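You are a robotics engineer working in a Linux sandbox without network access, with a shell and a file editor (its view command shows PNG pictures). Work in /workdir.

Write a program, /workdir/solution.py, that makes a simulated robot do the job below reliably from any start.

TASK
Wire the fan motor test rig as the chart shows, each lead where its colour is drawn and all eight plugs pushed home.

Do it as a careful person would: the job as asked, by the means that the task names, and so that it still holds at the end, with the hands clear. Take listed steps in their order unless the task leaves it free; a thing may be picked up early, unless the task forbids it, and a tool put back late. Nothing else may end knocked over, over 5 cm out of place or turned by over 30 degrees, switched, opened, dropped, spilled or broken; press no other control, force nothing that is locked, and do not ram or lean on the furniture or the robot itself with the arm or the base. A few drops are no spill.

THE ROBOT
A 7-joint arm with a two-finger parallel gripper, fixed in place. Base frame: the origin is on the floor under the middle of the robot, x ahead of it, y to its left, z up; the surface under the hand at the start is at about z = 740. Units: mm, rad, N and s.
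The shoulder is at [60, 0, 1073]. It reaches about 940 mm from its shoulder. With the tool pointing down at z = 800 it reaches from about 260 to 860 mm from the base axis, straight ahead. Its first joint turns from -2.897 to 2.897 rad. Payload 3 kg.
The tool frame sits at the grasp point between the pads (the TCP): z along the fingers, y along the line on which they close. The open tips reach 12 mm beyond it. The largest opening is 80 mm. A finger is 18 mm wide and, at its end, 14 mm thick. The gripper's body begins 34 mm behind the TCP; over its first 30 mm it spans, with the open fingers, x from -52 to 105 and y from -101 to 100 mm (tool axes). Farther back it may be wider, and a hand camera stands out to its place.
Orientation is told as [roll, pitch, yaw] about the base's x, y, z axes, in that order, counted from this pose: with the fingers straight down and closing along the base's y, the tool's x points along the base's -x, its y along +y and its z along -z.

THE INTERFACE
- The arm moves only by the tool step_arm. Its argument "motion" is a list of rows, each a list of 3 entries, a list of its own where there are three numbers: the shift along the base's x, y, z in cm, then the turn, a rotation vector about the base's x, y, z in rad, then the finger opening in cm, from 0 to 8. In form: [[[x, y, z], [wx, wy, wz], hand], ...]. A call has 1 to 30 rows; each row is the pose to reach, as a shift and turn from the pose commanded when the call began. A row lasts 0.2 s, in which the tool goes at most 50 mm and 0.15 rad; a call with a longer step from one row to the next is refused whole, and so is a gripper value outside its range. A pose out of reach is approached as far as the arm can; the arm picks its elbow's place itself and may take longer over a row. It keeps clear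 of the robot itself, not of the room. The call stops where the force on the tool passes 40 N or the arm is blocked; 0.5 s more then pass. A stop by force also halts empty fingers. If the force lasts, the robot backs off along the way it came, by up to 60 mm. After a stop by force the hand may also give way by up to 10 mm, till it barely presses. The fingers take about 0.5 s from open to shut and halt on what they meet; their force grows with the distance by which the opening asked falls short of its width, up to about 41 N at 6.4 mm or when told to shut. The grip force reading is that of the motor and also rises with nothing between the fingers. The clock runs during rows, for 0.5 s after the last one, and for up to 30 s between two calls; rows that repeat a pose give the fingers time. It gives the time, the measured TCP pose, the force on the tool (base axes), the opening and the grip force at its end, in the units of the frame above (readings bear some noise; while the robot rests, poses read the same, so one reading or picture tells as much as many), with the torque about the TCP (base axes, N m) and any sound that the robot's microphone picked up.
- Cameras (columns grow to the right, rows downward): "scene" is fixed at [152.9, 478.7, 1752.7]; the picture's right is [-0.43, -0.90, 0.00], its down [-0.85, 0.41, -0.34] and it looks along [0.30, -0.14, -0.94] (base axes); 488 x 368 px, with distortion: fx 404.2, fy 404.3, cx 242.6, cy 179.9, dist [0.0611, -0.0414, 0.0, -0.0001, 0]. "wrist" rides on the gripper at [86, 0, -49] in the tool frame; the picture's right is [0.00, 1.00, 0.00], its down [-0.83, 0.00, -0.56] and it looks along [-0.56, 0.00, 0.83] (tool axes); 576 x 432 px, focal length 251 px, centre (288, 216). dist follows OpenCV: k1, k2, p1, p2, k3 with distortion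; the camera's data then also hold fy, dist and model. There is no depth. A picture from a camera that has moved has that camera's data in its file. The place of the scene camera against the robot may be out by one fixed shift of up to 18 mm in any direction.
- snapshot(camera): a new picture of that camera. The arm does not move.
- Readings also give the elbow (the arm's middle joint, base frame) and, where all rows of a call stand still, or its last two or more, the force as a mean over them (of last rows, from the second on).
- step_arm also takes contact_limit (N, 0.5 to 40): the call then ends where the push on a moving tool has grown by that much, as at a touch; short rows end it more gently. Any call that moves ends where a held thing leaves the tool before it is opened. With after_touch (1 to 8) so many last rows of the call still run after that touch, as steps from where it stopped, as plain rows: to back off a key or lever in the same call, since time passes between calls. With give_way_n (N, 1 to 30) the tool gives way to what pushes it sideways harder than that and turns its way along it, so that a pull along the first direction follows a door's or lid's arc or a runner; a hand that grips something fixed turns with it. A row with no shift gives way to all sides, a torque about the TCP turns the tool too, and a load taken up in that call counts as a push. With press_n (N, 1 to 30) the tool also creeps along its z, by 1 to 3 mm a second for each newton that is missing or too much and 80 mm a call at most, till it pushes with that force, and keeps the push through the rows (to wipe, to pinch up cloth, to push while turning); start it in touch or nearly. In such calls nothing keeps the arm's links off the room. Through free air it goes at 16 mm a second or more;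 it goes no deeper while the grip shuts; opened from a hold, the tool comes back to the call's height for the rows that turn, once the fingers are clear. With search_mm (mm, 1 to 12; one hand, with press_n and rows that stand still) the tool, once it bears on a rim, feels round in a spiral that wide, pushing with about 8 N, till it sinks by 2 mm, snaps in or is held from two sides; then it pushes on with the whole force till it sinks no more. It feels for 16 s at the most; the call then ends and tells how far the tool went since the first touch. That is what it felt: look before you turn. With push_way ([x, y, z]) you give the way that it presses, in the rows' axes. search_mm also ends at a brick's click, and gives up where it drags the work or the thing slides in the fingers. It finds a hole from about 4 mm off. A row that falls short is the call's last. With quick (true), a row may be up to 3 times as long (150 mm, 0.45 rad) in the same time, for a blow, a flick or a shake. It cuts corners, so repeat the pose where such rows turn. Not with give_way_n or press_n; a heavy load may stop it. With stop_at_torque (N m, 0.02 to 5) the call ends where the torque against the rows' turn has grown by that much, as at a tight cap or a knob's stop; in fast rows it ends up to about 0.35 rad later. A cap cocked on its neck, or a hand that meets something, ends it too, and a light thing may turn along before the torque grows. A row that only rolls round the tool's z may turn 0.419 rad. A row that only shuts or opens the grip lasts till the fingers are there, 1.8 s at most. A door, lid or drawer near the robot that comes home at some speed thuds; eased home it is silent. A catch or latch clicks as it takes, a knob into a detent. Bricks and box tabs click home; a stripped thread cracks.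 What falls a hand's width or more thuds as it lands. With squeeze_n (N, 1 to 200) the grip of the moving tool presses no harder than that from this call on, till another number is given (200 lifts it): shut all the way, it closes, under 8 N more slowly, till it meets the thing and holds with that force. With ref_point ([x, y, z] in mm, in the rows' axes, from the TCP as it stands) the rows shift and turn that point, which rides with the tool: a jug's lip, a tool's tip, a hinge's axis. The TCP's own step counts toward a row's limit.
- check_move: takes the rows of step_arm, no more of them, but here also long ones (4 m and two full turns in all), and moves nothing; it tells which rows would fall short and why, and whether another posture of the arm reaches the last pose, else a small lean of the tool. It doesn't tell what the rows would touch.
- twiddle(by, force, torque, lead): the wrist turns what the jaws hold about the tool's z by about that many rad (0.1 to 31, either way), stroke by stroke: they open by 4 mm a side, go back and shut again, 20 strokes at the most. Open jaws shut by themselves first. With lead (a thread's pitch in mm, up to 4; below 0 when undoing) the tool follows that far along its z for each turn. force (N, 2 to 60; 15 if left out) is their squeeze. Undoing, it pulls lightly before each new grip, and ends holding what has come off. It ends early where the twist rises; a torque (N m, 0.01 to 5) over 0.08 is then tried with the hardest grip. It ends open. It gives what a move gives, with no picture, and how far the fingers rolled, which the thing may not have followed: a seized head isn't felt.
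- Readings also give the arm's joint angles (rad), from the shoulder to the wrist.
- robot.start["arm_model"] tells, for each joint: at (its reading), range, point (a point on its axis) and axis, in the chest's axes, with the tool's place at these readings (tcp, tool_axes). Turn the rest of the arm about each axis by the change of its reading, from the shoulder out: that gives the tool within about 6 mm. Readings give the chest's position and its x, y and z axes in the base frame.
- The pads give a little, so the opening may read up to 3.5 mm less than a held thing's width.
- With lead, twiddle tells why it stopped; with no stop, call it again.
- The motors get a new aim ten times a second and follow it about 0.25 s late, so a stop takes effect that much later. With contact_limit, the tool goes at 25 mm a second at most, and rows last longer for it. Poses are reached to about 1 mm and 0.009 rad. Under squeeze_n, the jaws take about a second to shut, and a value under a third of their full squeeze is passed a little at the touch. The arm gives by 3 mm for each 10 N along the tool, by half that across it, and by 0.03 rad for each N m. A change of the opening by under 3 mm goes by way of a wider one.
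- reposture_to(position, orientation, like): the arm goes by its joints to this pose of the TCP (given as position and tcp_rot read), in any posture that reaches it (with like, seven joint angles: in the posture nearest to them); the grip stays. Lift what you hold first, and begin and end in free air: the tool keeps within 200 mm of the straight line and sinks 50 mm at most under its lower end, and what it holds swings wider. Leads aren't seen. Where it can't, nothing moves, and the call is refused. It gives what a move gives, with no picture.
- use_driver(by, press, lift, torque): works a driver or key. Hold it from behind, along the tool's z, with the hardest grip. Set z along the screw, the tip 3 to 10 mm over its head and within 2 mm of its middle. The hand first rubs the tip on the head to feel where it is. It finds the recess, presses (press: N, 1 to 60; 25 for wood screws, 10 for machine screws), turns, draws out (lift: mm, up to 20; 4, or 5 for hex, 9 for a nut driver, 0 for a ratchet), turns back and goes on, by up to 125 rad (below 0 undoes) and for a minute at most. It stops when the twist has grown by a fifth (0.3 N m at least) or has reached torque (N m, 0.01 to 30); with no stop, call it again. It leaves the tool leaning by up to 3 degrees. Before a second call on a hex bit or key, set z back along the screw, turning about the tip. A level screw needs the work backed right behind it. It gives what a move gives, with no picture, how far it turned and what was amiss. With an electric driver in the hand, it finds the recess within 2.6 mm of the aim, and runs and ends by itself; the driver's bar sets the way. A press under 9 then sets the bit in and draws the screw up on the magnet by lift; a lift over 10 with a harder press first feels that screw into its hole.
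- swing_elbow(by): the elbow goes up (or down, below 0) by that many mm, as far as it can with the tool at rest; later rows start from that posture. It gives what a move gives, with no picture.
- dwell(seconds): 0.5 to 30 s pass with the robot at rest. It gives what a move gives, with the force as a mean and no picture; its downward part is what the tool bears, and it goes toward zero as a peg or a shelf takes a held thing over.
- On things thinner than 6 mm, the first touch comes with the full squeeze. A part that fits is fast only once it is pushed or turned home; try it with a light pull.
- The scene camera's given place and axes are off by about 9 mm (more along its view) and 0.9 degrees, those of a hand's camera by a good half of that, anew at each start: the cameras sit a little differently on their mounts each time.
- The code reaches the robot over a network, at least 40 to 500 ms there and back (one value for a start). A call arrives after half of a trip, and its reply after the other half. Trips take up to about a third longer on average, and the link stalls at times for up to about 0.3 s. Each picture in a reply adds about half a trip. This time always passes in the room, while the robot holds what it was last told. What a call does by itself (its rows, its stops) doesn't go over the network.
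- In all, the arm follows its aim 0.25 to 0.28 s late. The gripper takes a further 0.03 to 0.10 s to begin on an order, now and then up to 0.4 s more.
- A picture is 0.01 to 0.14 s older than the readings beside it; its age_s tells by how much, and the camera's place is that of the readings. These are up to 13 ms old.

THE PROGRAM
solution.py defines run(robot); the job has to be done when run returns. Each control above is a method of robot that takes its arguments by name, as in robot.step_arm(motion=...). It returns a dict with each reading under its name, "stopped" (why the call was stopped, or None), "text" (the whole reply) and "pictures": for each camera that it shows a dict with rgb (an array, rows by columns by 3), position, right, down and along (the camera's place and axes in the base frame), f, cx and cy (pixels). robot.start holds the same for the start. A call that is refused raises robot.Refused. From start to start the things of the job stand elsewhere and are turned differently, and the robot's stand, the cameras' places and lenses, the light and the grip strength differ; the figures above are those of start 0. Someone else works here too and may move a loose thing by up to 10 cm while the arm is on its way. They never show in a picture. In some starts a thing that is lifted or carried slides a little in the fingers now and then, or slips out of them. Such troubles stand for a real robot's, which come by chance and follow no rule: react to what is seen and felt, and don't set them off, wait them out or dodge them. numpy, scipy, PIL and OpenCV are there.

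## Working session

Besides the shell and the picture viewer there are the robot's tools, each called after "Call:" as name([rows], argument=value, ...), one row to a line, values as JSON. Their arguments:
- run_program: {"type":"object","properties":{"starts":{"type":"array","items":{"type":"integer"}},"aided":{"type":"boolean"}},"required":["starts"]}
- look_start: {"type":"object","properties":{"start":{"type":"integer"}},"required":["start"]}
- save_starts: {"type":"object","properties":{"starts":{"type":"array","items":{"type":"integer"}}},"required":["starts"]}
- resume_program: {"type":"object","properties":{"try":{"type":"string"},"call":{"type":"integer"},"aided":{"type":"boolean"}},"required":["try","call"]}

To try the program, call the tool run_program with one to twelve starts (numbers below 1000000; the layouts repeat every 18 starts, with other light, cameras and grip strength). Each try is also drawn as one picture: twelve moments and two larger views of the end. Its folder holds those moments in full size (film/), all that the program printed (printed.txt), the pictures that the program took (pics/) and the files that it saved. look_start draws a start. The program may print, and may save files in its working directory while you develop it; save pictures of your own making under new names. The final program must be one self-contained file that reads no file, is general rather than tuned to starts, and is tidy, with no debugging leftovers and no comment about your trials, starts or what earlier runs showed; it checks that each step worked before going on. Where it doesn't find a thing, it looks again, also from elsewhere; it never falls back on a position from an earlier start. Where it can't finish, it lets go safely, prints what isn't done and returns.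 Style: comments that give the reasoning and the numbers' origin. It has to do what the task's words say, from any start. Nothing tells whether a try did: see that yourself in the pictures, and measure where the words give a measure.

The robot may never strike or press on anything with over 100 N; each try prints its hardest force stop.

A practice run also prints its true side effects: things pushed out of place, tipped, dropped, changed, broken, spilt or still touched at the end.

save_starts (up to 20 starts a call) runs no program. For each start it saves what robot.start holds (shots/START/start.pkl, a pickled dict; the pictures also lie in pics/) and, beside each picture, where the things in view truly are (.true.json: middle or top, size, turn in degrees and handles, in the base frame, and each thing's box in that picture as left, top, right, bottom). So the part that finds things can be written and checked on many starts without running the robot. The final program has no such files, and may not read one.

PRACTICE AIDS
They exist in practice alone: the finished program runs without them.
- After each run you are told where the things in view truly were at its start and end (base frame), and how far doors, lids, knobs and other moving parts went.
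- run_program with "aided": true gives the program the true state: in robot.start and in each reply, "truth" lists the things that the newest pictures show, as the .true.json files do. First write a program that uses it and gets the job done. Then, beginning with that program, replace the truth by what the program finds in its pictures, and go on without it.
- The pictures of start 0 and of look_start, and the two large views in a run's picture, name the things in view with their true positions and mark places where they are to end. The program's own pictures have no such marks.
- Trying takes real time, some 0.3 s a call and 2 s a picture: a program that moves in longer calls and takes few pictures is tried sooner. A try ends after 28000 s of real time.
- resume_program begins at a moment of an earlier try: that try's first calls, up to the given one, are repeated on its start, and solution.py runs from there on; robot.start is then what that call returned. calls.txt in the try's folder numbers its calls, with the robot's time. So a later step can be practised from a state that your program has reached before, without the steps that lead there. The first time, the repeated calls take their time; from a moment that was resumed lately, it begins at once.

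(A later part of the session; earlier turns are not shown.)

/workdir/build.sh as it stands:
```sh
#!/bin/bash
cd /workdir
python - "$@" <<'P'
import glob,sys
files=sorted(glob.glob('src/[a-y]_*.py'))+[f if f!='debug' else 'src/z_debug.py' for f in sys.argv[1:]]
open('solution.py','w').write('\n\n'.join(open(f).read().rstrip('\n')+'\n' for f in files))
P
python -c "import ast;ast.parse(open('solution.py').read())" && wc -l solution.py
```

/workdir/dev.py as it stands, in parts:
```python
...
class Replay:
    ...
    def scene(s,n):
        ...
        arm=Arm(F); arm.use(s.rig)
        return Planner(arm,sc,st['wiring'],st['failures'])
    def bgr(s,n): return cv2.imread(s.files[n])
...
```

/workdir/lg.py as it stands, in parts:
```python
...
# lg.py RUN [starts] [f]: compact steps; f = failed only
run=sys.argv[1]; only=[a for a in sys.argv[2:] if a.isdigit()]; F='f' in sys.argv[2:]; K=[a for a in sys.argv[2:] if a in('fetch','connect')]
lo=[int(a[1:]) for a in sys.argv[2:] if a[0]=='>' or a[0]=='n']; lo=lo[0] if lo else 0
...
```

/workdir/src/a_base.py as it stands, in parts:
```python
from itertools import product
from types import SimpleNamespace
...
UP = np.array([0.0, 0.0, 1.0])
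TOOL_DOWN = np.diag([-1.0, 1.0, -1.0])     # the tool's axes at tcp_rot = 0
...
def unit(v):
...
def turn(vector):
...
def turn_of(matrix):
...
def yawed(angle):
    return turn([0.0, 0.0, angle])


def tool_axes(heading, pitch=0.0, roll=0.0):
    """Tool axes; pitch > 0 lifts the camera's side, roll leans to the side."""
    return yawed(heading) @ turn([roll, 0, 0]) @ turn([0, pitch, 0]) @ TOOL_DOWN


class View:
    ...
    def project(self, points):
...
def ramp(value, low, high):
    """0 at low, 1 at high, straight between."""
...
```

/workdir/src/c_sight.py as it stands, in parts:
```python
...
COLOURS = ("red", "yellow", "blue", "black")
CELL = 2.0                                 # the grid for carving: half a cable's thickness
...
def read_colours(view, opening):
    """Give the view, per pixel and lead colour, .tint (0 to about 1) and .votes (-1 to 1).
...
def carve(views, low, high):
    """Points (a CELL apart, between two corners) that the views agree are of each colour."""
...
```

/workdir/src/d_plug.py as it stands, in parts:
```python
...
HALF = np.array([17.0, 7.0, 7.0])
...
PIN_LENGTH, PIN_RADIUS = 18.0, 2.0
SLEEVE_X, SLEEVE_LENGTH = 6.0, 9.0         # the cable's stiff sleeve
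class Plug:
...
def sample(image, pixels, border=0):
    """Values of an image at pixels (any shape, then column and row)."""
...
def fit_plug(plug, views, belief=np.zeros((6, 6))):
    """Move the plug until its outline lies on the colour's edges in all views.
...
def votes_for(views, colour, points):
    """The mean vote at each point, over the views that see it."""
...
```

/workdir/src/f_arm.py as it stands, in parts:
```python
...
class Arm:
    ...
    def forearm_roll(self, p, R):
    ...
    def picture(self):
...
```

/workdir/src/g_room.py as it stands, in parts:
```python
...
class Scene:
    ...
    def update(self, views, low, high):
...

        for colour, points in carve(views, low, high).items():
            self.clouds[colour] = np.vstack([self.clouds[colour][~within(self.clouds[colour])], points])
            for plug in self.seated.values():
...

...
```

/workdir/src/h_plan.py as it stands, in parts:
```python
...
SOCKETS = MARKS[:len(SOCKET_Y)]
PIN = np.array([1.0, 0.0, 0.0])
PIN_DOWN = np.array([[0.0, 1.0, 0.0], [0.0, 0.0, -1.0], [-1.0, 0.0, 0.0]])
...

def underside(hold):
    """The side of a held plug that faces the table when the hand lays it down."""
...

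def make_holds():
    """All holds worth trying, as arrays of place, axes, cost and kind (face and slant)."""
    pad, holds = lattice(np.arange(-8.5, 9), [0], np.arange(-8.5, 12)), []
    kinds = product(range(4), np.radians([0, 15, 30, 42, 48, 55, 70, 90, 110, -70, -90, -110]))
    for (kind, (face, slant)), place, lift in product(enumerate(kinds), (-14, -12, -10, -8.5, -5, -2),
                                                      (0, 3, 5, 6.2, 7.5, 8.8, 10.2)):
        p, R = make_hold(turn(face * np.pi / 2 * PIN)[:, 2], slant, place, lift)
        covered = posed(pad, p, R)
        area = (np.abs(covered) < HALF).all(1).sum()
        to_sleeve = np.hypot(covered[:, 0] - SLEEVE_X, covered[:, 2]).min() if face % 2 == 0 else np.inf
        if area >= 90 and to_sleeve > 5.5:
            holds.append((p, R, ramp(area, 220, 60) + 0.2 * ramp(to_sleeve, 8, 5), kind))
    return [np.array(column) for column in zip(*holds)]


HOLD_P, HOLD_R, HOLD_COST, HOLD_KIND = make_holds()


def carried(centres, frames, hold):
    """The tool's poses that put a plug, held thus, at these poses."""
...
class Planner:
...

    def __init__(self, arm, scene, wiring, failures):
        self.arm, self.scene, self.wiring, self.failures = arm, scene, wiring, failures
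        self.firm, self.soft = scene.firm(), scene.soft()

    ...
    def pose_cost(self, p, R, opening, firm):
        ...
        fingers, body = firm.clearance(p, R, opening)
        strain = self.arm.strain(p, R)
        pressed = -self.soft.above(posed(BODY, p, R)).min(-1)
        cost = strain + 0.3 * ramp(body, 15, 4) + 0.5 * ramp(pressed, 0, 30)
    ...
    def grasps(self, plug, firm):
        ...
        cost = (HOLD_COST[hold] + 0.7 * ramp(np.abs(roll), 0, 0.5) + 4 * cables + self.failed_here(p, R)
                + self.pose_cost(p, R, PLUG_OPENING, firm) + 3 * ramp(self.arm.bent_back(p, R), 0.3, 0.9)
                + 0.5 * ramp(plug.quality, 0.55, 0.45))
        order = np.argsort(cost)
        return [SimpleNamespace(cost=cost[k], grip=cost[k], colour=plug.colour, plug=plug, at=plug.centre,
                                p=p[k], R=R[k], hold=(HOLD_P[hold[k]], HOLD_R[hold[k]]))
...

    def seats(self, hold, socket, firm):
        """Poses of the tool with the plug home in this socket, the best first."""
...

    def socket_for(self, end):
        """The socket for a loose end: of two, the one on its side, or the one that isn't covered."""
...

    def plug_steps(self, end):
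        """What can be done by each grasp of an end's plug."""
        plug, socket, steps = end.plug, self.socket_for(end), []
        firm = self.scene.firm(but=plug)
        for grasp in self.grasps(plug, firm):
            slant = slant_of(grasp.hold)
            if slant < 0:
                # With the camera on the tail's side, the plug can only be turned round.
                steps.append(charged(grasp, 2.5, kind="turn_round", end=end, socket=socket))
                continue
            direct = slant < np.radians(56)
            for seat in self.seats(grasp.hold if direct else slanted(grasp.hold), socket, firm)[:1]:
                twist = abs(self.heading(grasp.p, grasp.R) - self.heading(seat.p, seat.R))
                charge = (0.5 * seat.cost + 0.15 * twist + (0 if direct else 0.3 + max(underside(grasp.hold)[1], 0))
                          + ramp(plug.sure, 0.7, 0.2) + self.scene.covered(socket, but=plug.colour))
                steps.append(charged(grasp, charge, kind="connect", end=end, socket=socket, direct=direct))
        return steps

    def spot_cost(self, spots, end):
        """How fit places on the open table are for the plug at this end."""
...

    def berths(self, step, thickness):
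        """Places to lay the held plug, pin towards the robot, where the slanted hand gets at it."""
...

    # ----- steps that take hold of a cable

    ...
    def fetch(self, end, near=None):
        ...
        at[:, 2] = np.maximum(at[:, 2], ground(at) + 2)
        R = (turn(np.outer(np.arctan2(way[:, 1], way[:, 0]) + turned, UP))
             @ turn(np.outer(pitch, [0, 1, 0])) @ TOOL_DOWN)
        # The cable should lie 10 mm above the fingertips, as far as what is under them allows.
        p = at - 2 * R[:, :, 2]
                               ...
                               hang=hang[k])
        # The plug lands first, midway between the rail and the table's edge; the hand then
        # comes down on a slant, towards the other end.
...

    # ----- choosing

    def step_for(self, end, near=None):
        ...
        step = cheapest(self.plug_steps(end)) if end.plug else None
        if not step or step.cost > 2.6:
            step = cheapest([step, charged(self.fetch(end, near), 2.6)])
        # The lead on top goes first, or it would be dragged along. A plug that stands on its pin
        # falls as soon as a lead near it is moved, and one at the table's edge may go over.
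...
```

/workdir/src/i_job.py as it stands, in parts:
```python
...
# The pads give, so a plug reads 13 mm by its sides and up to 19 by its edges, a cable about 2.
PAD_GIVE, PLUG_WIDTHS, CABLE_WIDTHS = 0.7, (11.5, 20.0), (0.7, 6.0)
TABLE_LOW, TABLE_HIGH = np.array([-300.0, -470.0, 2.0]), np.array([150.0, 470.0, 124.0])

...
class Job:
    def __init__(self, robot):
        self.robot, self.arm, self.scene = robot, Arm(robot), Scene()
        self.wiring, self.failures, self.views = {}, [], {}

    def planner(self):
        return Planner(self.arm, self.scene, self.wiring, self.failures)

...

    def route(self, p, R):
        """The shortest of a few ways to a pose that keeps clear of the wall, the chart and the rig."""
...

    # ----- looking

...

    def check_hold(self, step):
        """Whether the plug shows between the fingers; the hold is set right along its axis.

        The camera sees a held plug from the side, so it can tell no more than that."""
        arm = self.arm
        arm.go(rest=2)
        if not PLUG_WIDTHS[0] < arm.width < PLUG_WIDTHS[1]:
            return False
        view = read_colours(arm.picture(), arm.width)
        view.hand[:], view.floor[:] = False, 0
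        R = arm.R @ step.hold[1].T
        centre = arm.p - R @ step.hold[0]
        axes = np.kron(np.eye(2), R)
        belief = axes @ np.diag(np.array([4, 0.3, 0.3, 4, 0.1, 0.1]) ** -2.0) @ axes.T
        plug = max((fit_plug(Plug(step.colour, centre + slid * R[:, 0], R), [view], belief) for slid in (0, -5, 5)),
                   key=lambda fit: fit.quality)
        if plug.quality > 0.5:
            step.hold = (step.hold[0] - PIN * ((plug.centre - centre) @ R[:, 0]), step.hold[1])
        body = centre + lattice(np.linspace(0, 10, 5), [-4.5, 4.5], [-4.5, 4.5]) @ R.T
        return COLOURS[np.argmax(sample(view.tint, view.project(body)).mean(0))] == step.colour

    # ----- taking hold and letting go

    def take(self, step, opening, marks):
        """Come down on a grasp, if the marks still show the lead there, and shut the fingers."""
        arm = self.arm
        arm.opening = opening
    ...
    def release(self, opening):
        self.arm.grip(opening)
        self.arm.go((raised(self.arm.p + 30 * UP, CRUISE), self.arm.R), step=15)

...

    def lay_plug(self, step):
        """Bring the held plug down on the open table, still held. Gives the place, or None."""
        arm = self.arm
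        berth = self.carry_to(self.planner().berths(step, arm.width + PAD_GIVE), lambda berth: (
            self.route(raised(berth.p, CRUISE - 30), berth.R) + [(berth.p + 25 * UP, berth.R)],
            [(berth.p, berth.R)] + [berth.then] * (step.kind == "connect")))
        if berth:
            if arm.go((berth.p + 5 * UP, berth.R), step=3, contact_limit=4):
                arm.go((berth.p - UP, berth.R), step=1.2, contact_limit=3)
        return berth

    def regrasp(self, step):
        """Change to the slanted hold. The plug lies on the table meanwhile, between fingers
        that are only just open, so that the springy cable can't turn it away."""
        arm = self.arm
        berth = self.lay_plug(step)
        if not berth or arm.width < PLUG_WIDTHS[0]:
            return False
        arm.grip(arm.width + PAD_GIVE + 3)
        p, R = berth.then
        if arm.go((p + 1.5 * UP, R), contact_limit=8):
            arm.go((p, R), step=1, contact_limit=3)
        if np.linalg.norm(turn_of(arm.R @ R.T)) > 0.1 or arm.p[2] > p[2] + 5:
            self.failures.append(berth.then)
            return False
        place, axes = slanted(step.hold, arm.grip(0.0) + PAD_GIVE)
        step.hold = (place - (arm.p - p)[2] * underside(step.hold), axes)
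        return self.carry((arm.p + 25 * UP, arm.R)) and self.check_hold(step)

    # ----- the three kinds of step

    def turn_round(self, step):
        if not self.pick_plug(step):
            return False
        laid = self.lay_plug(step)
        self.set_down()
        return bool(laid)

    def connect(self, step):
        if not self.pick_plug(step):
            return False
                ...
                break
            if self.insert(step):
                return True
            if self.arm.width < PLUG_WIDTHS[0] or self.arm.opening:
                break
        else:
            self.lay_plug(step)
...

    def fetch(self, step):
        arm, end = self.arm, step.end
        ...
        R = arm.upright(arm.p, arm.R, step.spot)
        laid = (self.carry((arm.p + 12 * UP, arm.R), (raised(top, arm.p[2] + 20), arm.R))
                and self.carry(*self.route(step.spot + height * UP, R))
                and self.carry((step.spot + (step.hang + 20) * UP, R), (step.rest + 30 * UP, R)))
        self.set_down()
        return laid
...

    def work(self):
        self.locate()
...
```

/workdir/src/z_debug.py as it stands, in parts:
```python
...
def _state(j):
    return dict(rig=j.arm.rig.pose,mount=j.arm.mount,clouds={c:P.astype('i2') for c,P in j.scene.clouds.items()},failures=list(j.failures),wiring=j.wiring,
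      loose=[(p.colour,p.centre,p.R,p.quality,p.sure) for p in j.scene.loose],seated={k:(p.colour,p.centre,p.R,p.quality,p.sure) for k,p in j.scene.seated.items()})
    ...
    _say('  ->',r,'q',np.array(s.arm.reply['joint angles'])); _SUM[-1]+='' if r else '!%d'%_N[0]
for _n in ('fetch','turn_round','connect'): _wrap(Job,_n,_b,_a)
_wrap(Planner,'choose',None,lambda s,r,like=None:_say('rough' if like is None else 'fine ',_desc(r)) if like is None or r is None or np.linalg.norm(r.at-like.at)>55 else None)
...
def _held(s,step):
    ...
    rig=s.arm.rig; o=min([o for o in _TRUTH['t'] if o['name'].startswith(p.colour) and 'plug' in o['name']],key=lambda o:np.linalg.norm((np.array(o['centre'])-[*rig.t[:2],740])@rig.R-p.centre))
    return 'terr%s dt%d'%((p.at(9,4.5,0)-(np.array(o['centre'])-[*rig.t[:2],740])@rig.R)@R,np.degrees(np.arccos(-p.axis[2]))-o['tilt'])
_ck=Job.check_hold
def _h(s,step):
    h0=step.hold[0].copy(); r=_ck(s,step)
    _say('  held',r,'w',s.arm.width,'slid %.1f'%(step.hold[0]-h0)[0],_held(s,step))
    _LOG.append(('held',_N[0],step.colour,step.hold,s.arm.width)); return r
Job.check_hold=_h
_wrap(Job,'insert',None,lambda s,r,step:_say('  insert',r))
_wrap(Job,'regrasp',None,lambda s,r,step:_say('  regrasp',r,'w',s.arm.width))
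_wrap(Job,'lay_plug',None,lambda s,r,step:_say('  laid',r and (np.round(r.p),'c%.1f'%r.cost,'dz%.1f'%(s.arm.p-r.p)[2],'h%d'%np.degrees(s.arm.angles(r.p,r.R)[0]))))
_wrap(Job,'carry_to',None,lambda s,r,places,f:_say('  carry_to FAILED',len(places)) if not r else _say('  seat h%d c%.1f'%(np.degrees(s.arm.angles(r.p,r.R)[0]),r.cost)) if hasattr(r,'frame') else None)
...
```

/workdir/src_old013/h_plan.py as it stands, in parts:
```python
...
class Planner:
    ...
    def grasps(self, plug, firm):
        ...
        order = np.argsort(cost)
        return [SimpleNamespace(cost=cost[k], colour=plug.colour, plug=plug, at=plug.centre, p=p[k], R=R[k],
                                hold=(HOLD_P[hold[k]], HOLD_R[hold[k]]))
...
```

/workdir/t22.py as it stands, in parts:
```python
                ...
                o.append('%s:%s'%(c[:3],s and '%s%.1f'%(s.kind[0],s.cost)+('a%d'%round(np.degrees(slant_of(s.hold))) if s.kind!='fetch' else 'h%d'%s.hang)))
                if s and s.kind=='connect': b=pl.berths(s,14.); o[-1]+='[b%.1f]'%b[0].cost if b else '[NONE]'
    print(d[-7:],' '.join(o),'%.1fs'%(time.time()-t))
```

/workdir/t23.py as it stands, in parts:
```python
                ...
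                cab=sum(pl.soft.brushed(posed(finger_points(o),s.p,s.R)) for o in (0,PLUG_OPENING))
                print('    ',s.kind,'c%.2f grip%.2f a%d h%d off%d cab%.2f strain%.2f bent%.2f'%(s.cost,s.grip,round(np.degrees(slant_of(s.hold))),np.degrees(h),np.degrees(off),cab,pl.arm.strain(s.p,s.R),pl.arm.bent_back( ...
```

```bash
cd /workdir; python - <<'E'
s=open('src/h_plan.py').read()

# ---- holds
a=s.index('def underside'); b=s.index('HOLD_P, HOLD_R')
s=s[:a]+'''def make_holds():
    """All holds worth trying, as arrays of place, axes, cost and kind (face and slant)."""
    pad, holds = lattice(np.arange(-8.5, 9), [0], np.arange(-8.5, 12)), []
    kinds = product(range(4), np.radians([0, 15, 30, 45, 55, 90, 135, 160, -15, -30, -45, -60, -68, -76, -100, -135, -160]))
    for (kind, (face, slant)), place, lift in product(enumerate(kinds), (-14, -12, -10, -8.5, -5, -2, 2, 6),
                                                      (0, 3, 5, 6.2, 7.5, 8.8, 10.2)):
        p, R = make_hold(turn(face * np.pi / 2 * PIN)[:, 2], slant, place, lift)
        covered = posed(pad, p, R)
        area = (np.abs(covered) < HALF).all(1).sum()
        to_sleeve = np.hypot(covered[:, 0] - SLEEVE_X, covered[:, 2]).min() if face % 2 == 0 else np.inf
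        # The gripper's body begins 34 mm behind the TCP; the pin has to stay clear of it.
        behind = (p - (HALF[0] + PIN_LENGTH) * PIN) @ R[:, 2]
        if area >= 90 and to_sleeve > 5.5 and behind < 31 and (place < 0 or abs(slant) > 2):
            holds.append((p, R, ramp(area, 220, 60) + 0.2 * ramp(to_sleeve, 8, 5), kind))
    return [np.array(column) for column in zip(*holds)]


'''+s[b:]
s=s.replace('''HOLD_P, HOLD_R, HOLD_COST, HOLD_KIND = make_holds()
''','''HOLD_P, HOLD_R, HOLD_COST, HOLD_KIND = make_holds()
# Beyond these slants, the hand's body or its camera meets the rig before the plug is home.
SLANTS_TO_INSERT = np.radians([-77, 56])
''')
s=s.replace('''    def __init__(self, arm, scene, wiring, failures):
        self.arm, self.scene, self.wiring, self.failures = arm, scene, wiring, failures
''','''    def __init__(self, arm, scene, wiring, failures, detours):
        self.arm, self.scene, self.wiring, self.failures, self.detours = arm, scene, wiring, failures, detours
''')
s=s.replace('''+ 3 * ramp(self.arm.bent_back(p, R), 0.3, 0.9)
''','''+ 1.5 * ramp(np.abs(self.arm.forearm_roll(p, R)), 0.8, 1.8)
''')
a=s.index('    def seats('); b=s.index('    def socket_for')
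s=s[:a]+'''    def seats(self, hold, socket, firm, heading):
        """Poses of the tool with the plug home in this socket, the best first."""
        frames = turn(np.outer(np.radians(np.arange(0, 360, 6)), UP)) @ PIN_DOWN
        p, R = carried(SOCKETS[socket] + HALF[0] * UP, frames, hold)
        # The cable should leave towards the front, not across a socket that is still free, and
        # be twisted little. A leaning hand has most room if it comes straight from the front.
        ways = frames[:, :, 1]
        cost = (self.pose_cost(p, R, PLUG_OPENING, firm) + 0.5 * (1 + ways[:, 0])
                + 0.3 * np.abs(self.heading(p, R) - heading) + np.hypot(R[:, 0, 2], R[:, 1, 2]) - R[:, 0, 2])
        for other in set(range(len(SOCKETS))) - {socket, *self.scene.seated}:
            apart = SOCKETS[other] - SOCKETS[socket]
            cost += (np.linalg.norm(apart) < 60) * ramp(ways @ unit(apart) + 0.5 * ways[:, 0], 0.3, 1.0)
        return [SimpleNamespace(cost=cost[k], p=p[k], R=R[k], frame=frames[k])
                for k in np.argsort(cost) if cost[k] < np.inf]

'''+s[b:]
a=s.index('    def plug_steps'); b=s.index('    def spot_cost')
s=s[:a]+'''    def plug_steps(self, end):
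        """What can be done by each grasp of an end's plug."""
        plug, socket, steps = end.plug, self.socket_for(end), []
        firm = self.scene.firm(but=plug)
        charge = ramp(plug.sure, 0.7, 0.2) + self.scene.covered(socket, but=plug.colour)
        for grasp in self.grasps(plug, firm):
            slant = slant_of(grasp.hold)
            steps.append(charged(grasp, self.detour(end) - 0.7 + 0.4 * ramp(abs(slant), 1.8, 2.8), kind="lay_out", end=end))
            if SLANTS_TO_INSERT[0] < slant < SLANTS_TO_INSERT[1]:
                steps += [charged(grasp, charge + 0.4 * seat.cost + 0.25 * abs(slant), kind="connect", end=end, socket=socket)
                          for seat in self.seats(grasp.hold, socket, firm, self.heading(grasp.p, grasp.R))[:1]]
        return steps

    def detour(self, end):
        """The charge for a step that only brings a plug into the open; it grows while that doesn't help."""
        return 3.2 + 0.5 * self.detours[end.colour]

'''+s[b:]
a=s.index('    def berths'); b=s.index('    # ----- steps that take hold of a cable')
s=s[:a]+'''    def berths(self, step):
        """Poses of the tool that lay the held plug on the open table, where it is easy to take."""
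        y, heading, pitch = lattice(np.arange(-340, 341, 20), np.radians(np.arange(0, 360, 15)),
                                    np.radians([-25, 0, 25, 45])).T
        R = tool_axes(heading, pitch)
        frames = R @ step.hold[1].T
        pins, spots = frames[:, :, 0], np.column_stack([np.full(len(y), BERTH_X), y, np.zeros(len(y))])
        p = carried(spots - np.outer((frames[:, 2] @ PLUG_POINTS.T).min(1), UP), frames, step.hold)[0]
        p[:, 2] = np.maximum(p[:, 2], 16)
        # It is taken again with the camera on the tail's side; the cable may turn it a little first.
        again = np.max([self.arm.strain(spots, tool_axes(np.arctan2(pins[:, 1], pins[:, 0]) + spring, -0.3))
                        for spring in (-0.4, 0.4)], 0)
        cost = (self.spot_cost(spots, step.end) + 2 * np.minimum(again, 1) + 2 * np.abs(pins[:, 2] + 0.15)
                + 0.3 * np.abs(self.heading(p, R) - self.heading(step.p, step.R)) + 0.4 * np.abs(pitch)
                + self.pose_cost(p + 4 * UP, R, PLUG_OPENING, self.firm) + self.failed_here(p, R)
                + 1.5 * ramp(np.abs(self.arm.forearm_roll(p, R)), 0.8, 1.8))
        return [SimpleNamespace(cost=cost[k], p=p[k], R=R[k]) for k in np.argsort(cost) if cost[k] < np.inf]

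'''+s[b:]
a=s.index('        # The plug lands first, midway'); b=s.index('    # ----- choosing')
s=s[:a]+'''        # The first 70 mm of cable are stiff enough to keep the plug off to one side. What is
        # longer dangles, so the hand then comes down on a slant, towards the other end.
        aside = ((end.plug.centre if end.plug else end.at) - step.at) * [1, 1, 0] * ramp(step.hang, 170, 70)
        aside *= min(1, 55 / (np.linalg.norm(aside) + 1))
        x, y, side = lattice([BERTH_X], np.arange(-340, 341, 20), [-1, 1]).T
        spots = np.column_stack([x, y, np.zeros(len(x))])
        rests = spots - aside + np.outer(side, [0, max(step.hang - 70, 0), 0])
        cost = self.spot_cost(spots, end) + 0.6 * (side * (end.other[1] - y) < 0) + 5 * ramp(np.abs(rests[:, 1]), 330, 370)
        step.spot, step.rest = spots[np.argmin(cost)] - aside, rests[np.argmin(cost)]
        return step

'''+s[b:]
s=s.replace('''        if not step or step.cost > 2.6:
            step = cheapest([step, charged(self.fetch(end, near), 2.6)])
''','''        if not step or step.cost > self.detour(end):
            step = cheapest([step, charged(self.fetch(end, near), self.detour(end))])
''')
s=s.replace('''PIN = np.array([1.0''','''BERTH_X = -170.0                           # a finger's span from the rail, and well short of the table's edge
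PIN = np.array([1.0''',1)
s=s.replace('''        R = (turn(np.outer(np.arctan2(way[:, 1], way[:, 0]) + turned, UP))
             @ turn(np.outer(pitch, [0, 1, 0])) @ TOOL_DOWN)
''','''        R = tool_axes(np.arctan2(way[:, 1], way[:, 0]) + turned, pitch)
''')
s=s.replace("frames = turn(np.outer(np.radians(np.arange(0, 360, 6)), UP)) @ PIN_DOWN","frames = yawed(np.radians(np.arange(0, 360, 6))) @ PIN_DOWN")
s=s.replace("SimpleNamespace(cost=cost[k], grip=cost[k], colour","SimpleNamespace(cost=cost[k], colour")
open('src/h_plan.py','w').write(s)

s=open('src/a_base.py').read()
s=s.replace('''    return turn([0.0, 0.0, angle])
''','''    return turn(np.multiply.outer(angle, UP))
''')
s=s.replace('''def tool_axes(heading, pitch=0.0, roll=0.0):
    """Tool axes; pitch > 0 lifts the camera's side, roll leans to the side."""
    return yawed(heading) @ turn([roll, 0, 0]) @ turn([0, pitch, 0]) @ TOOL_DOWN
''','''def tool_axes(heading, pitch=0.0):
    """Tool axes; at heading 0 the camera is on the robot's side, and pitch > 0 lifts it."""
    return yawed(heading) @ turn(np.multiply.outer(pitch, [0, 1, 0])) @ TOOL_DOWN
''')
s=s.replace("from itertools import product","from collections import Counter\nfrom itertools import product")
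open('src/a_base.py','w').write(s)

s=open('src/g_room.py').read()
s=s.replace('''        for colour, points in carve(views, low, high).items():
''','''        for socket, plug in list(self.seated.items()):
            near = [view for view in views if abs(view.t[1] - plug.centre[1]) < 200]
            spine = plug.at(np.linspace(-11, 9, 6)[None], 0, 0)
            if within(plug.centre, 12) and near and votes_for(near, plug.colour, spine).mean() < 0:
                del self.seated[socket]
        for colour, points in carve(views, low, high).items():
''')
open('src/g_room.py','w').write(s)
E
python - <<'E'
s=open('/workdir/src/i_job.py').read()
s=s.replace('''        self.wiring, self.failures, self.views = {}, [], {}
''','''        self.wiring, self.views = {}, {}
        self.failures, self.detours = [], Counter()
''').replace("self.wiring, self.failures)","self.wiring, self.failures, self.detours)")
a=s.index('    def route('); b=s.index('    # ----- looking')
s=s[:a]+'''    def unrolling(self, p, R):
        """From a pose with the forearm turned over, the way to an upright hand over the open table."""
        arm = self.arm
        if abs(arm.forearm_roll(p, R)) < 1.6:
            return []
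        at, half = np.array([-120, np.clip(p[1], -170, 330), CRUISE + 25]), arm.half_rolled(p, R)
        return [(at, half), (at, arm.upright(at, half, at))]

    def route(self, p, R):
        """The shortest of a few ways to a pose that keeps clear of the wall, the chart and the rig."""
        arm = self.arm

        def room(poses):
            points, axes = (np.array(column) for column in zip(*poses))
            return np.minimum(*FIXED.clearance(points, axes, arm.opening)).min()

        def inward(q):
            return np.array([min(q[0], -150), np.clip(q[1], -260, 330), max(q[2], CRUISE + 30)])

        leaving, arriving = self.unrolling(arm.p, arm.R), [(p, R)] + self.unrolling(p, R)
        first, last = ([(arm.p, arm.R)] + leaving)[-1], arriving[-1]
        a, b = inward(first[0]), inward(last[0])
        ways = ([], [(a, first[1])], [(b, last[1])], [(a, first[1]), (b, last[1])],
                [(a, arm.upright(*first, a)), (b, arm.upright(*last, b))])
        need = min(20, room([first, last]) - 1)
        way = next((way for way in ways if room(arm.steps(way + [last], 15, 0.1, first)) > need), ways[-1])
        return leaving + way + arriving[::-1]

    def travel(self, p, R, **options):
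        """Bring the empty hand to a pose, by way of the cruising height."""
        arm = self.arm
        for _ in range(2):
            self.rise()
            if arm.go(*self.route(raised(p, CRUISE), R), (p, R), **options):
                return True
            self.unwind()
        return False

    def rise(self):
        arm = self.arm
        if arm.p[2] < CRUISE - 25:
            arm.go((raised(arm.p, CRUISE - 15), arm.R))

    def unwind(self):
        """Give the arm a fresh posture, high over the middle of the open table."""
        arm, middle = self.arm, np.array([-230.0, 60.0, 280.0])
        self.rise()
        arm.go(*self.route(middle, arm.upright(arm.p, arm.R, middle)))
        arm.unwind(middle)

'''+s[b:]
a=s.index('    def check_hold('); b=s.index('    # ----- taking hold')
s=s[:a]+'''    def check_hold(self, step):
        """Whether the plug shows between the fingers. The hold is set right, as far as the
        camera can tell: across its line of sight, and in the angle if it looks along the plug."""
        arm = self.arm
        arm.go(rest=2)
        if not PLUG_WIDTHS[0] < arm.width < PLUG_WIDTHS[1]:
            return False
        view = read_colours(arm.picture(), arm.width)
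        view.hand[:], view.floor[:] = False, 0
        R = arm.R @ step.hold[1].T
        centre = arm.p - R @ step.hold[0]
        sight, pads = unit(centre - view.t), arm.R[:, 1]
        across = np.cross(pads, sight)
        axes = np.kron(np.eye(2), np.column_stack([across, pads, sight]))
        angle = 1.0 if abs(sight @ R[:, 0]) > 0.9 else 0.1
        belief = axes @ np.diag(np.array([4, 0.3, 0.3, 0.1, angle, 0.1]) ** -2.0) @ axes.T
        plug = max((fit_plug(Plug(step.colour, centre + slid * across, R), [view], belief) for slid in (0, -5, 5)),
                   key=lambda fit: fit.quality)
        if plug.quality > 0.5:
            R = turn(pads * (turn_of(plug.R @ R.T) @ pads)) @ R
            centre = centre + across * ((plug.centre - centre) @ across)
            step.hold = ((arm.p - centre) @ R, R.T @ arm.R)
        body = centre + lattice(np.linspace(-12, 10, 5), [-4.5, 4.5], [-4.5, 4.5]) @ R.T
        return COLOURS[np.argmax(sample(view.tint, view.project(body)).mean(0))] == step.colour

'''+s[b:]
s=s.replace('''        arm.go((p + 45''','''XXX''') if False else s
a=s.index('    def lay_plug('); b=s.index('    def fetch(')
s=s[:a]+'''    def lay_plug(self, step):
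        """Lay the held plug on the open table and let go of it."""
        arm = self.arm
        berth = arm.width > PLUG_WIDTHS[0] and self.carry_to(self.planner().berths(step), lambda berth: (
            self.route(raised(berth.p, CRUISE - 30), berth.R) + [(berth.p + 25 * UP, berth.R)], [(berth.p, berth.R)]))
        if not berth:
            self.set_down()
            return False
        arm.go((berth.p + 2 * UP, berth.R), step=3, contact_limit=3)
        self.release(PLUG_OPENING)
        return True

    # ----- the three kinds of step

    def lay_out(self, step):
        return self.pick_plug(step) and self.lay_plug(step)

    def connect(self, step):
        if not self.pick_plug(step):
            return False
        if self.insert(step):
            return True
        self.lay_plug(step)
        return False

    def insert(self, step):
        """Carry the held plug to its socket, feel the pin in and push it home."""
        arm, hover = self.arm, (PIN_LENGTH + 28) * UP
        seats = self.planner().seats(step.hold, step.socket, self.scene.firm(), arm.angles(arm.p, arm.R)[0])
        # Coming from the front keeps the cable from winding round plugs that are in.
        seat = self.carry_to(seats, lambda seat: (
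            self.route(seat.p + hover + [-90, 0, 5], seat.R) + [(seat.p + hover, seat.R)], [(seat.p, seat.R)]))
        if not (seat and self.check_hold(step)):
            return False
        # The pads fix the pin across them, so it can only be off along them: turned about
        # the grip, or shifted. The search finds a hole from 4 mm off, so tries are 7 mm apart.
        across = seat.R[:, 1]
        for side in (0, 1, -1):
            frame = turn(side * np.radians(3) * across) @ seat.frame
            tip = SOCKETS[step.socket] + 7 * side * np.cross(across, -UP)
            p, R = carried(tip - (HALF[0] + PIN_LENGTH) * frame[:, 0], frame, step.hold)
            if not (min(FIXED.clearance(p - PIN_LENGTH * UP, R, arm.width)) > 0 and arm.width > PLUG_WIDTHS[0]
                    and self.carry((raised(arm.p, p[2] + 10), arm.R), (p + 10 * UP, R))):
                return False
            arm.shift(-16 * UP, step=1.5, contact_limit=2)
            arm.press(15, search=5)
            snapped = "snap" in arm.reply["text"]
            if not snapped and arm.p[2] < p[2] - 5:
                arm.press(28)
                snapped = "snap" in arm.reply["text"]
            if snapped or arm.p[2] < p[2] - PIN_LENGTH + 6:
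                self.release(arm.width + 10)
                self.scene.seated[step.socket] = Plug(step.colour, SOCKETS[step.socket] + HALF[0] * UP, seat.frame)
                return snapped or self.press_home(step.socket)
        return False

    def press_home(self, socket):
        """Push on a plug's tail with the shut fingers. The height tells whether it is home;
        if not, the plug counts as loose again."""
        arm, R = self.arm, tool_axes(0)
        home = SOCKETS[socket] + (2 * HALF[0] + FINGERTIP) * UP
        arm.opening = 0.0
        if self.travel(home + (PIN_LENGTH + 8) * UP, R) and not arm.go((home - 5 * UP, R), step=2, contact_limit=3):
            arm.press(25)
        height = arm.p[2] - home[2]
        arm.opening = 6.0
        arm.go((raised(arm.p, CRUISE - 15), arm.R), step=15)
        if abs(height) > 3:
            del self.scene.seated[socket]
        return abs(height) <= 3

'''+s[b:]
s=s.replace('''        if self.insert(step):
            return True
        self.lay_plug(step)
        return False
''','''        connected = self.insert(step)
        if not self.arm.opening:
            self.lay_plug(step)
        return connected
''')
s=s.replace('''        self.arm.go((raised(self.arm.p + 30 * UP, CRUISE), self.arm.R), step=15)''','''        self.arm.go((raised(self.arm.p + 30 * UP, CRUISE - 15), self.arm.R), step=15)''')
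s=s.replace('''        laid = (self.carry((arm.p + 12 * UP, arm.R), (raised(top, arm.p[2] + 20), arm.R))
                and self.carry(*self.route(step.spot + height * UP, R))
                and self.carry((step.spot + (step.hang + 20) * UP, R), (step.rest + 30 * UP, R)))
''','''        laid = (self.carry((arm.p + 12 * UP, arm.R), (raised(top, arm.p[2] + 20), arm.R))
                and self.carry(*self.route(step.spot + height * UP, R))
                and self.carry((step.spot + (step.hang + 20) * UP, R), (step.rest + 30 * UP, R)))
''')
a=s.index('    def work(')
s=s[:a]+'''    def next_step(self):
        """Choose a step, and look closely at its place. None if the closer look didn't bear it out."""
        rough = self.planner().choose()
        if rough is None:
            self.failures.clear()
            self.survey()
            return None
        self.look_closely(rough.at)
        step = self.planner().choose(rough)
        if step and np.linalg.norm(step.at - rough.at) < 55:
            return step
        self.failures.append((rough.p, rough.R))
        return None

    def all_home(self):
        """Press each plug once more, then look whether each still has its colour in its socket."""
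        if len(self.scene.seated) == len(SOCKETS):
            for socket in range(len(SOCKETS)):
                self.press_home(socket)
            self.survey()
        return len(self.scene.seated) == len(SOCKETS)

    def work(self):
        self.locate()
        self.wiring = dict(red=[1, 2], yellow=[0, 4], blue=[5, 6], black=[3, 7])
        for _ in range(60):
            if self.all_home():
                return
            step = self.next_step()
            if step is None:
                continue
            touched = self.scene.clouds[step.colour][:, 1]
            done = getattr(self, step.kind)(step)
            if not done or step.kind != "connect":
                self.failures.append((step.p, step.R))
            self.detours[step.colour] = 0 if done and step.kind == "connect" else self.detours[step.colour] + 1
            if not self.arm.opening:
                self.release(PLUG_OPENING)
            touched = np.r_[touched, self.arm.p[1]]
            self.rise()
            self.arm.go(*self.unrolling(self.arm.p, self.arm.R))
            if self.arm.wound:
                self.unwind()
            self.survey(CELL * (touched.min() // CELL) - 90, CELL * (touched.max() // CELL) + 90)
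        raise Stuck("too many attempts")


def run(robot):
    job = Job(robot)
    try:
        job.work()
    except Stuck as reason:
        print("Not done:", reason)
'''
s=s.replace("TABLE_LOW, TABLE_HIGH =","FINGERTIP = 12.3                           # beyond the TCP, measured by touching the table\nTABLE_LOW, TABLE_HIGH =",1)
s=s.replace("PAD_GIVE, PLUG_WIDTHS, CABLE_WIDTHS = 0.7, (11.5","PLUG_WIDTHS, CABLE_WIDTHS = (11.5")
open('/workdir/src/i_job.py','w').write(s)

s=open('/workdir/src/z_debug.py').read()
s=s.replace("('fetch','turn_round','connect')","('fetch','lay_out','connect')")
s=s.replace("_wrap(Job,'regrasp',None,lambda s,r,step:_say('  regrasp',r,'w',s.arm.width))\n","_wrap(Job,'press_home',None,lambda s,r,k:_say('  HOME',k,r))\n")
import re
s=re.sub(r"_wrap\(Job,'lay_plug'.*\n","_wrap(Job,'lay_plug',None,lambda s,r,step:_say('  laid',r,np.round(s.arm.p[:2]),'h%d'%np.degrees(s.arm.angles(s.arm.p,s.arm.R)[0])))\n",s)
s=s.replace("failures=list(j.failures),","failures=list(j.failures),detours=dict(j.detours),")
s=s.replace('''    h0=step.hold[0].copy(); r=_ck(s,step)
    _say('  held',r,'w',s.arm.width,'slid %.1f'%(step.hold[0]-h0)[0],_held(s,step))
    _LOG.append(('held',_N[0],step.colour,step.hold,s.arm.width)); return r
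''','''    h0=step.hold; r=_ck(s,step); h1=step.hold; step.hold=h0; e0=_held(s,step); step.hold=h1
    _say('  held',r,'w',s.arm.width,e0,'>',_held(s,step),'' if e0 else 'fix%s a%d'%(h1[0]-h0[0],np.degrees(slant_of(h1)-slant_of(h0))))
    _LOG.append(('held',_N[0],step.colour,h0,s.arm.width,_TRUTH.get('t'))); return r
''').replace("'terr%s dt%d'%((p.at(9,4.5,0)-(np.array(o['centre'])-[*rig.t[:2],740])@rig.R)@R,","'%s dt%d'%(np.round((p.at(9,4.5,0)-(np.array(o['centre'])-[*rig.t[:2],740])@rig.R)@R).astype(int),")
open('/workdir/src/z_debug.py','w').write(s)
s=open('/workdir/dev.py').read()
s=s.replace("st['wiring'],st['failures'])","st['wiring'],st['failures'],Counter(st.get('detours',{})))")
open('/workdir/dev.py','w').write(s)
E
cd /workdir; sed -i 's/ grip%.2f a%d/ a%d/; s/s.cost,s.grip,/s.cost,/; s/bent%.2f/roll%.2f/; s/pl.arm.bent_back/pl.arm.forearm_roll/' t23.py; sed -i 's/pl.berths(s,14.)/pl.berths(s)/; s/if s and s.kind==.connect.: b=/if s and s.kind!="fetch": b=/' t22.py; grep -n "roll" src/[b-e]*.py | head; python t22.py 014 0; python t23.py 014_3 230,268 red; python t23.py 014_0 264,306 yellow;  python t23.py 014_1 273 black
```

```text
src/d_plug.py:228:        starts = [Plug(colour, seeds[seed], frames[way] @ turn([roll, 0, 0])) for roll in (0, np.pi / 4)]
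_start0 red:f3.6h98 red:f3.5h82 yel:f5.0h125 yel:f4.6h102 blu:f4.5h125 blu:f4.2h77 bla:f4.1h147 bla:f4.1h98 1.4s
_start1 red:f3.8h132 red:f3.2h57 yel:c-1.0a0[b2.1] yel:f4.0h70 blu:None blu:None bla:f4.0h148 bla:f3.3h59 1.6s
start10 red:f5.2h99 red:c2.3a-68[b1.0] yel:c0.7a0[b2.2] yel:f6.4h39 blu:c1.4a-15[b1.8] blu:l2.9a90[b0.4] bla:f4.7h232 bla:f3.5h58 2.6s
start13 red:c-0.5a0[b1.9] red:f3.7h63 yel:c-0.9a0[b1.8] yel:f3.2h61 blu:l4.2a-135[b1.8] blu:f4.3h57 bla:f4.2h81 bla:f4.1h163 1.9s
start15 red:f5.6h120 red:f3.6h65 yel:c-0.4a0[b1.6] yel:c1.3a-76[b0.4] blu:c2.8a55[b1.0] blu:l3.3a90[b0.4] bla:f3.5h23 bla:f3.2h56 1.8s
_start3 red:c1.6a-76[b0.4] red:f4.6h56 yel:f3.6h107 yel:c2.2a30[b1.6] blu:f4.4h148 blu:f4.8h38 bla:f4.3h163 bla:f3.9h57 1.8s
_start5 red:c2.1a-76[b0.3] red:f3.2h61 yel:c0.6a0[b1.7] yel:c2.1a-68[b0.9] blu:f3.8h108 blu:f3.9h142 bla:None bla:l4.0a90[b0.8] 1.7s
_start6 red:c0.3a0[b2.1] red:f5.8h135 yel:c0.0a0[b2.3] yel:f3.5h38 blu:c-0.5a15[b1.7] blu:l2.8a90[b0.5] bla:c-0.7a0[b2.0] bla:f3.7h22 2.6s
230 end [-160.  327.    7.] ('q0.64 s1.7', array([ 0.98, -0.2 , -0.  ]), array([ 0.2 ,  0.98, -0.  ]))
     connect c3.19 a-68 h-11 off-133 cab0.33 strain0.30 roll-0.86 [-12.    0.    8.8]
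     connect c3.30 a-76 h-11 off-107 cab0.29 strain0.00 roll-0.40 [-14.    0.    8.8]
     lay_out c4.46 a90 h168 off96 cab0.36 strain0.00 roll-0.00 [-14.    0.    6.2]
     lay_out c4.55 a-100 h-11 off-77 cab0.40 strain0.00 roll0.12 [-10.    0.    7.5]
230 end [-49.  91.   7.] ('q0.66 s1.6', array([ 0.28,  0.96, -0.  ]), array([-0.96,  0.28, -0.  ]))
268 end [-132.  201.    7.] ('q0.77 s1.7', array([ 0.75,  0.66, -0.  ]), array([-0.66,  0.75, -0.  ]))
     connect c2.22 a-76 h41 off7 cab0.05 strain0.00 roll0.38 [-14.    0.    8.8]
     connect c2.56 a-68 h41 off41 cab0.08 strain0.17 roll0.99 [-14.    0.    8.8]
     lay_out c3.75 a-76 h41 off7 cab0.05 strain0.00 roll0.38 [-14.    0.    8.8]
     connect c4.14 a-60 h41 off82 cab0.07 strain0.69 roll1.71 [-14.    0.    8.8]
268 end [-47.  88.   7.] ('q0.66 s1.8', array([0.01, 1.  , 0.  ]), array([-1.  ,  0.01, -0.  ]))
264 end [-109.   42.   25.] ('q0.59 s1.3', array([-0.17,  0.06,  0.98]), array([ 0.94, -0.28,  0.18]))
     lay_out c6.30 a160 h176 off29 cab0.14 strain0.63 roll-1.76 [ 6.  -6.2  0. ]
     lay_out c6.37 a-160 h-3 off-150 cab0.14 strain0.86 roll-1.76 [ 6.  -6.2  0. ]
306 end [-134.   67.   23.] ('q0.57 s1.9', array([0.01, 0.39, 0.92]), array([ 1.  ,  0.  , -0.01]))
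     lay_out c4.09 a-135 h90 off68 cab0.06 strain0.00 roll0.45 [ -5.   -0.  -10.2]
     lay_out c4.09 a135 h-89 off-111 cab0.06 strain0.00 roll0.45 [ -5.   -0.  -10.2]
273 end [-148. -178.   14.] ('q0.50 s1.1', array([ 0.51,  0.86, -0.  ]), array([-0.,  0.,  1.]))
     connect c2.39 a-60 h59 off73 cab0.20 strain0.00 roll0.69 [-12.    8.8  -0. ]
     connect c2.45 a-68 h59 off65 cab0.16 strain0.00 roll0.55 [-14.    8.8  -0. ]
     connect c2.48 a-76 h59 off55 cab0.16 strain0.00 roll0.37 [-14.    8.8  -0. ]
     lay_out c3.96 a-76 h59 off55 cab0.16 strain0.00 roll0.37 [-14.    8.8  -0. ]
273 end [-40. -22.  22.] None
```

```bash
cd /workdir; python - <<'E'
s=open('src/h_plan.py').read()
s=s.replace('''        strain = self.arm.strain(p, R)
        pressed''','''        strain = np.maximum(self.arm.strain(p, R), self.arm.strain(p + 60 * UP, R))
        pressed''')
s=s.replace('''            step = cheapest([step, charged(self.fetch(end, near), self.detour(end))])
''','''            # Fetching doesn't turn a plug, so it is of little use to one that is in the open already.
            in_the_open = ramp(end.plug.centre[0], -120, -140) * ramp(end.plug.centre[0], -240, -220) if step else 0
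            step = cheapest([step, charged(self.fetch(end, near), self.detour(end) + 1.2 * in_the_open)])
''')
open('src/h_plan.py','w').write(s)
s=open('lg.py').read()
s=s.replace("('fetch','connect')","('fetch','connect','lay_out')")
open('lg.py','w').write(s)
E
cat short.py; ./build.sh debug short.py
```

```text
_CAP[:]=[7,4]
1805 solution.py
```

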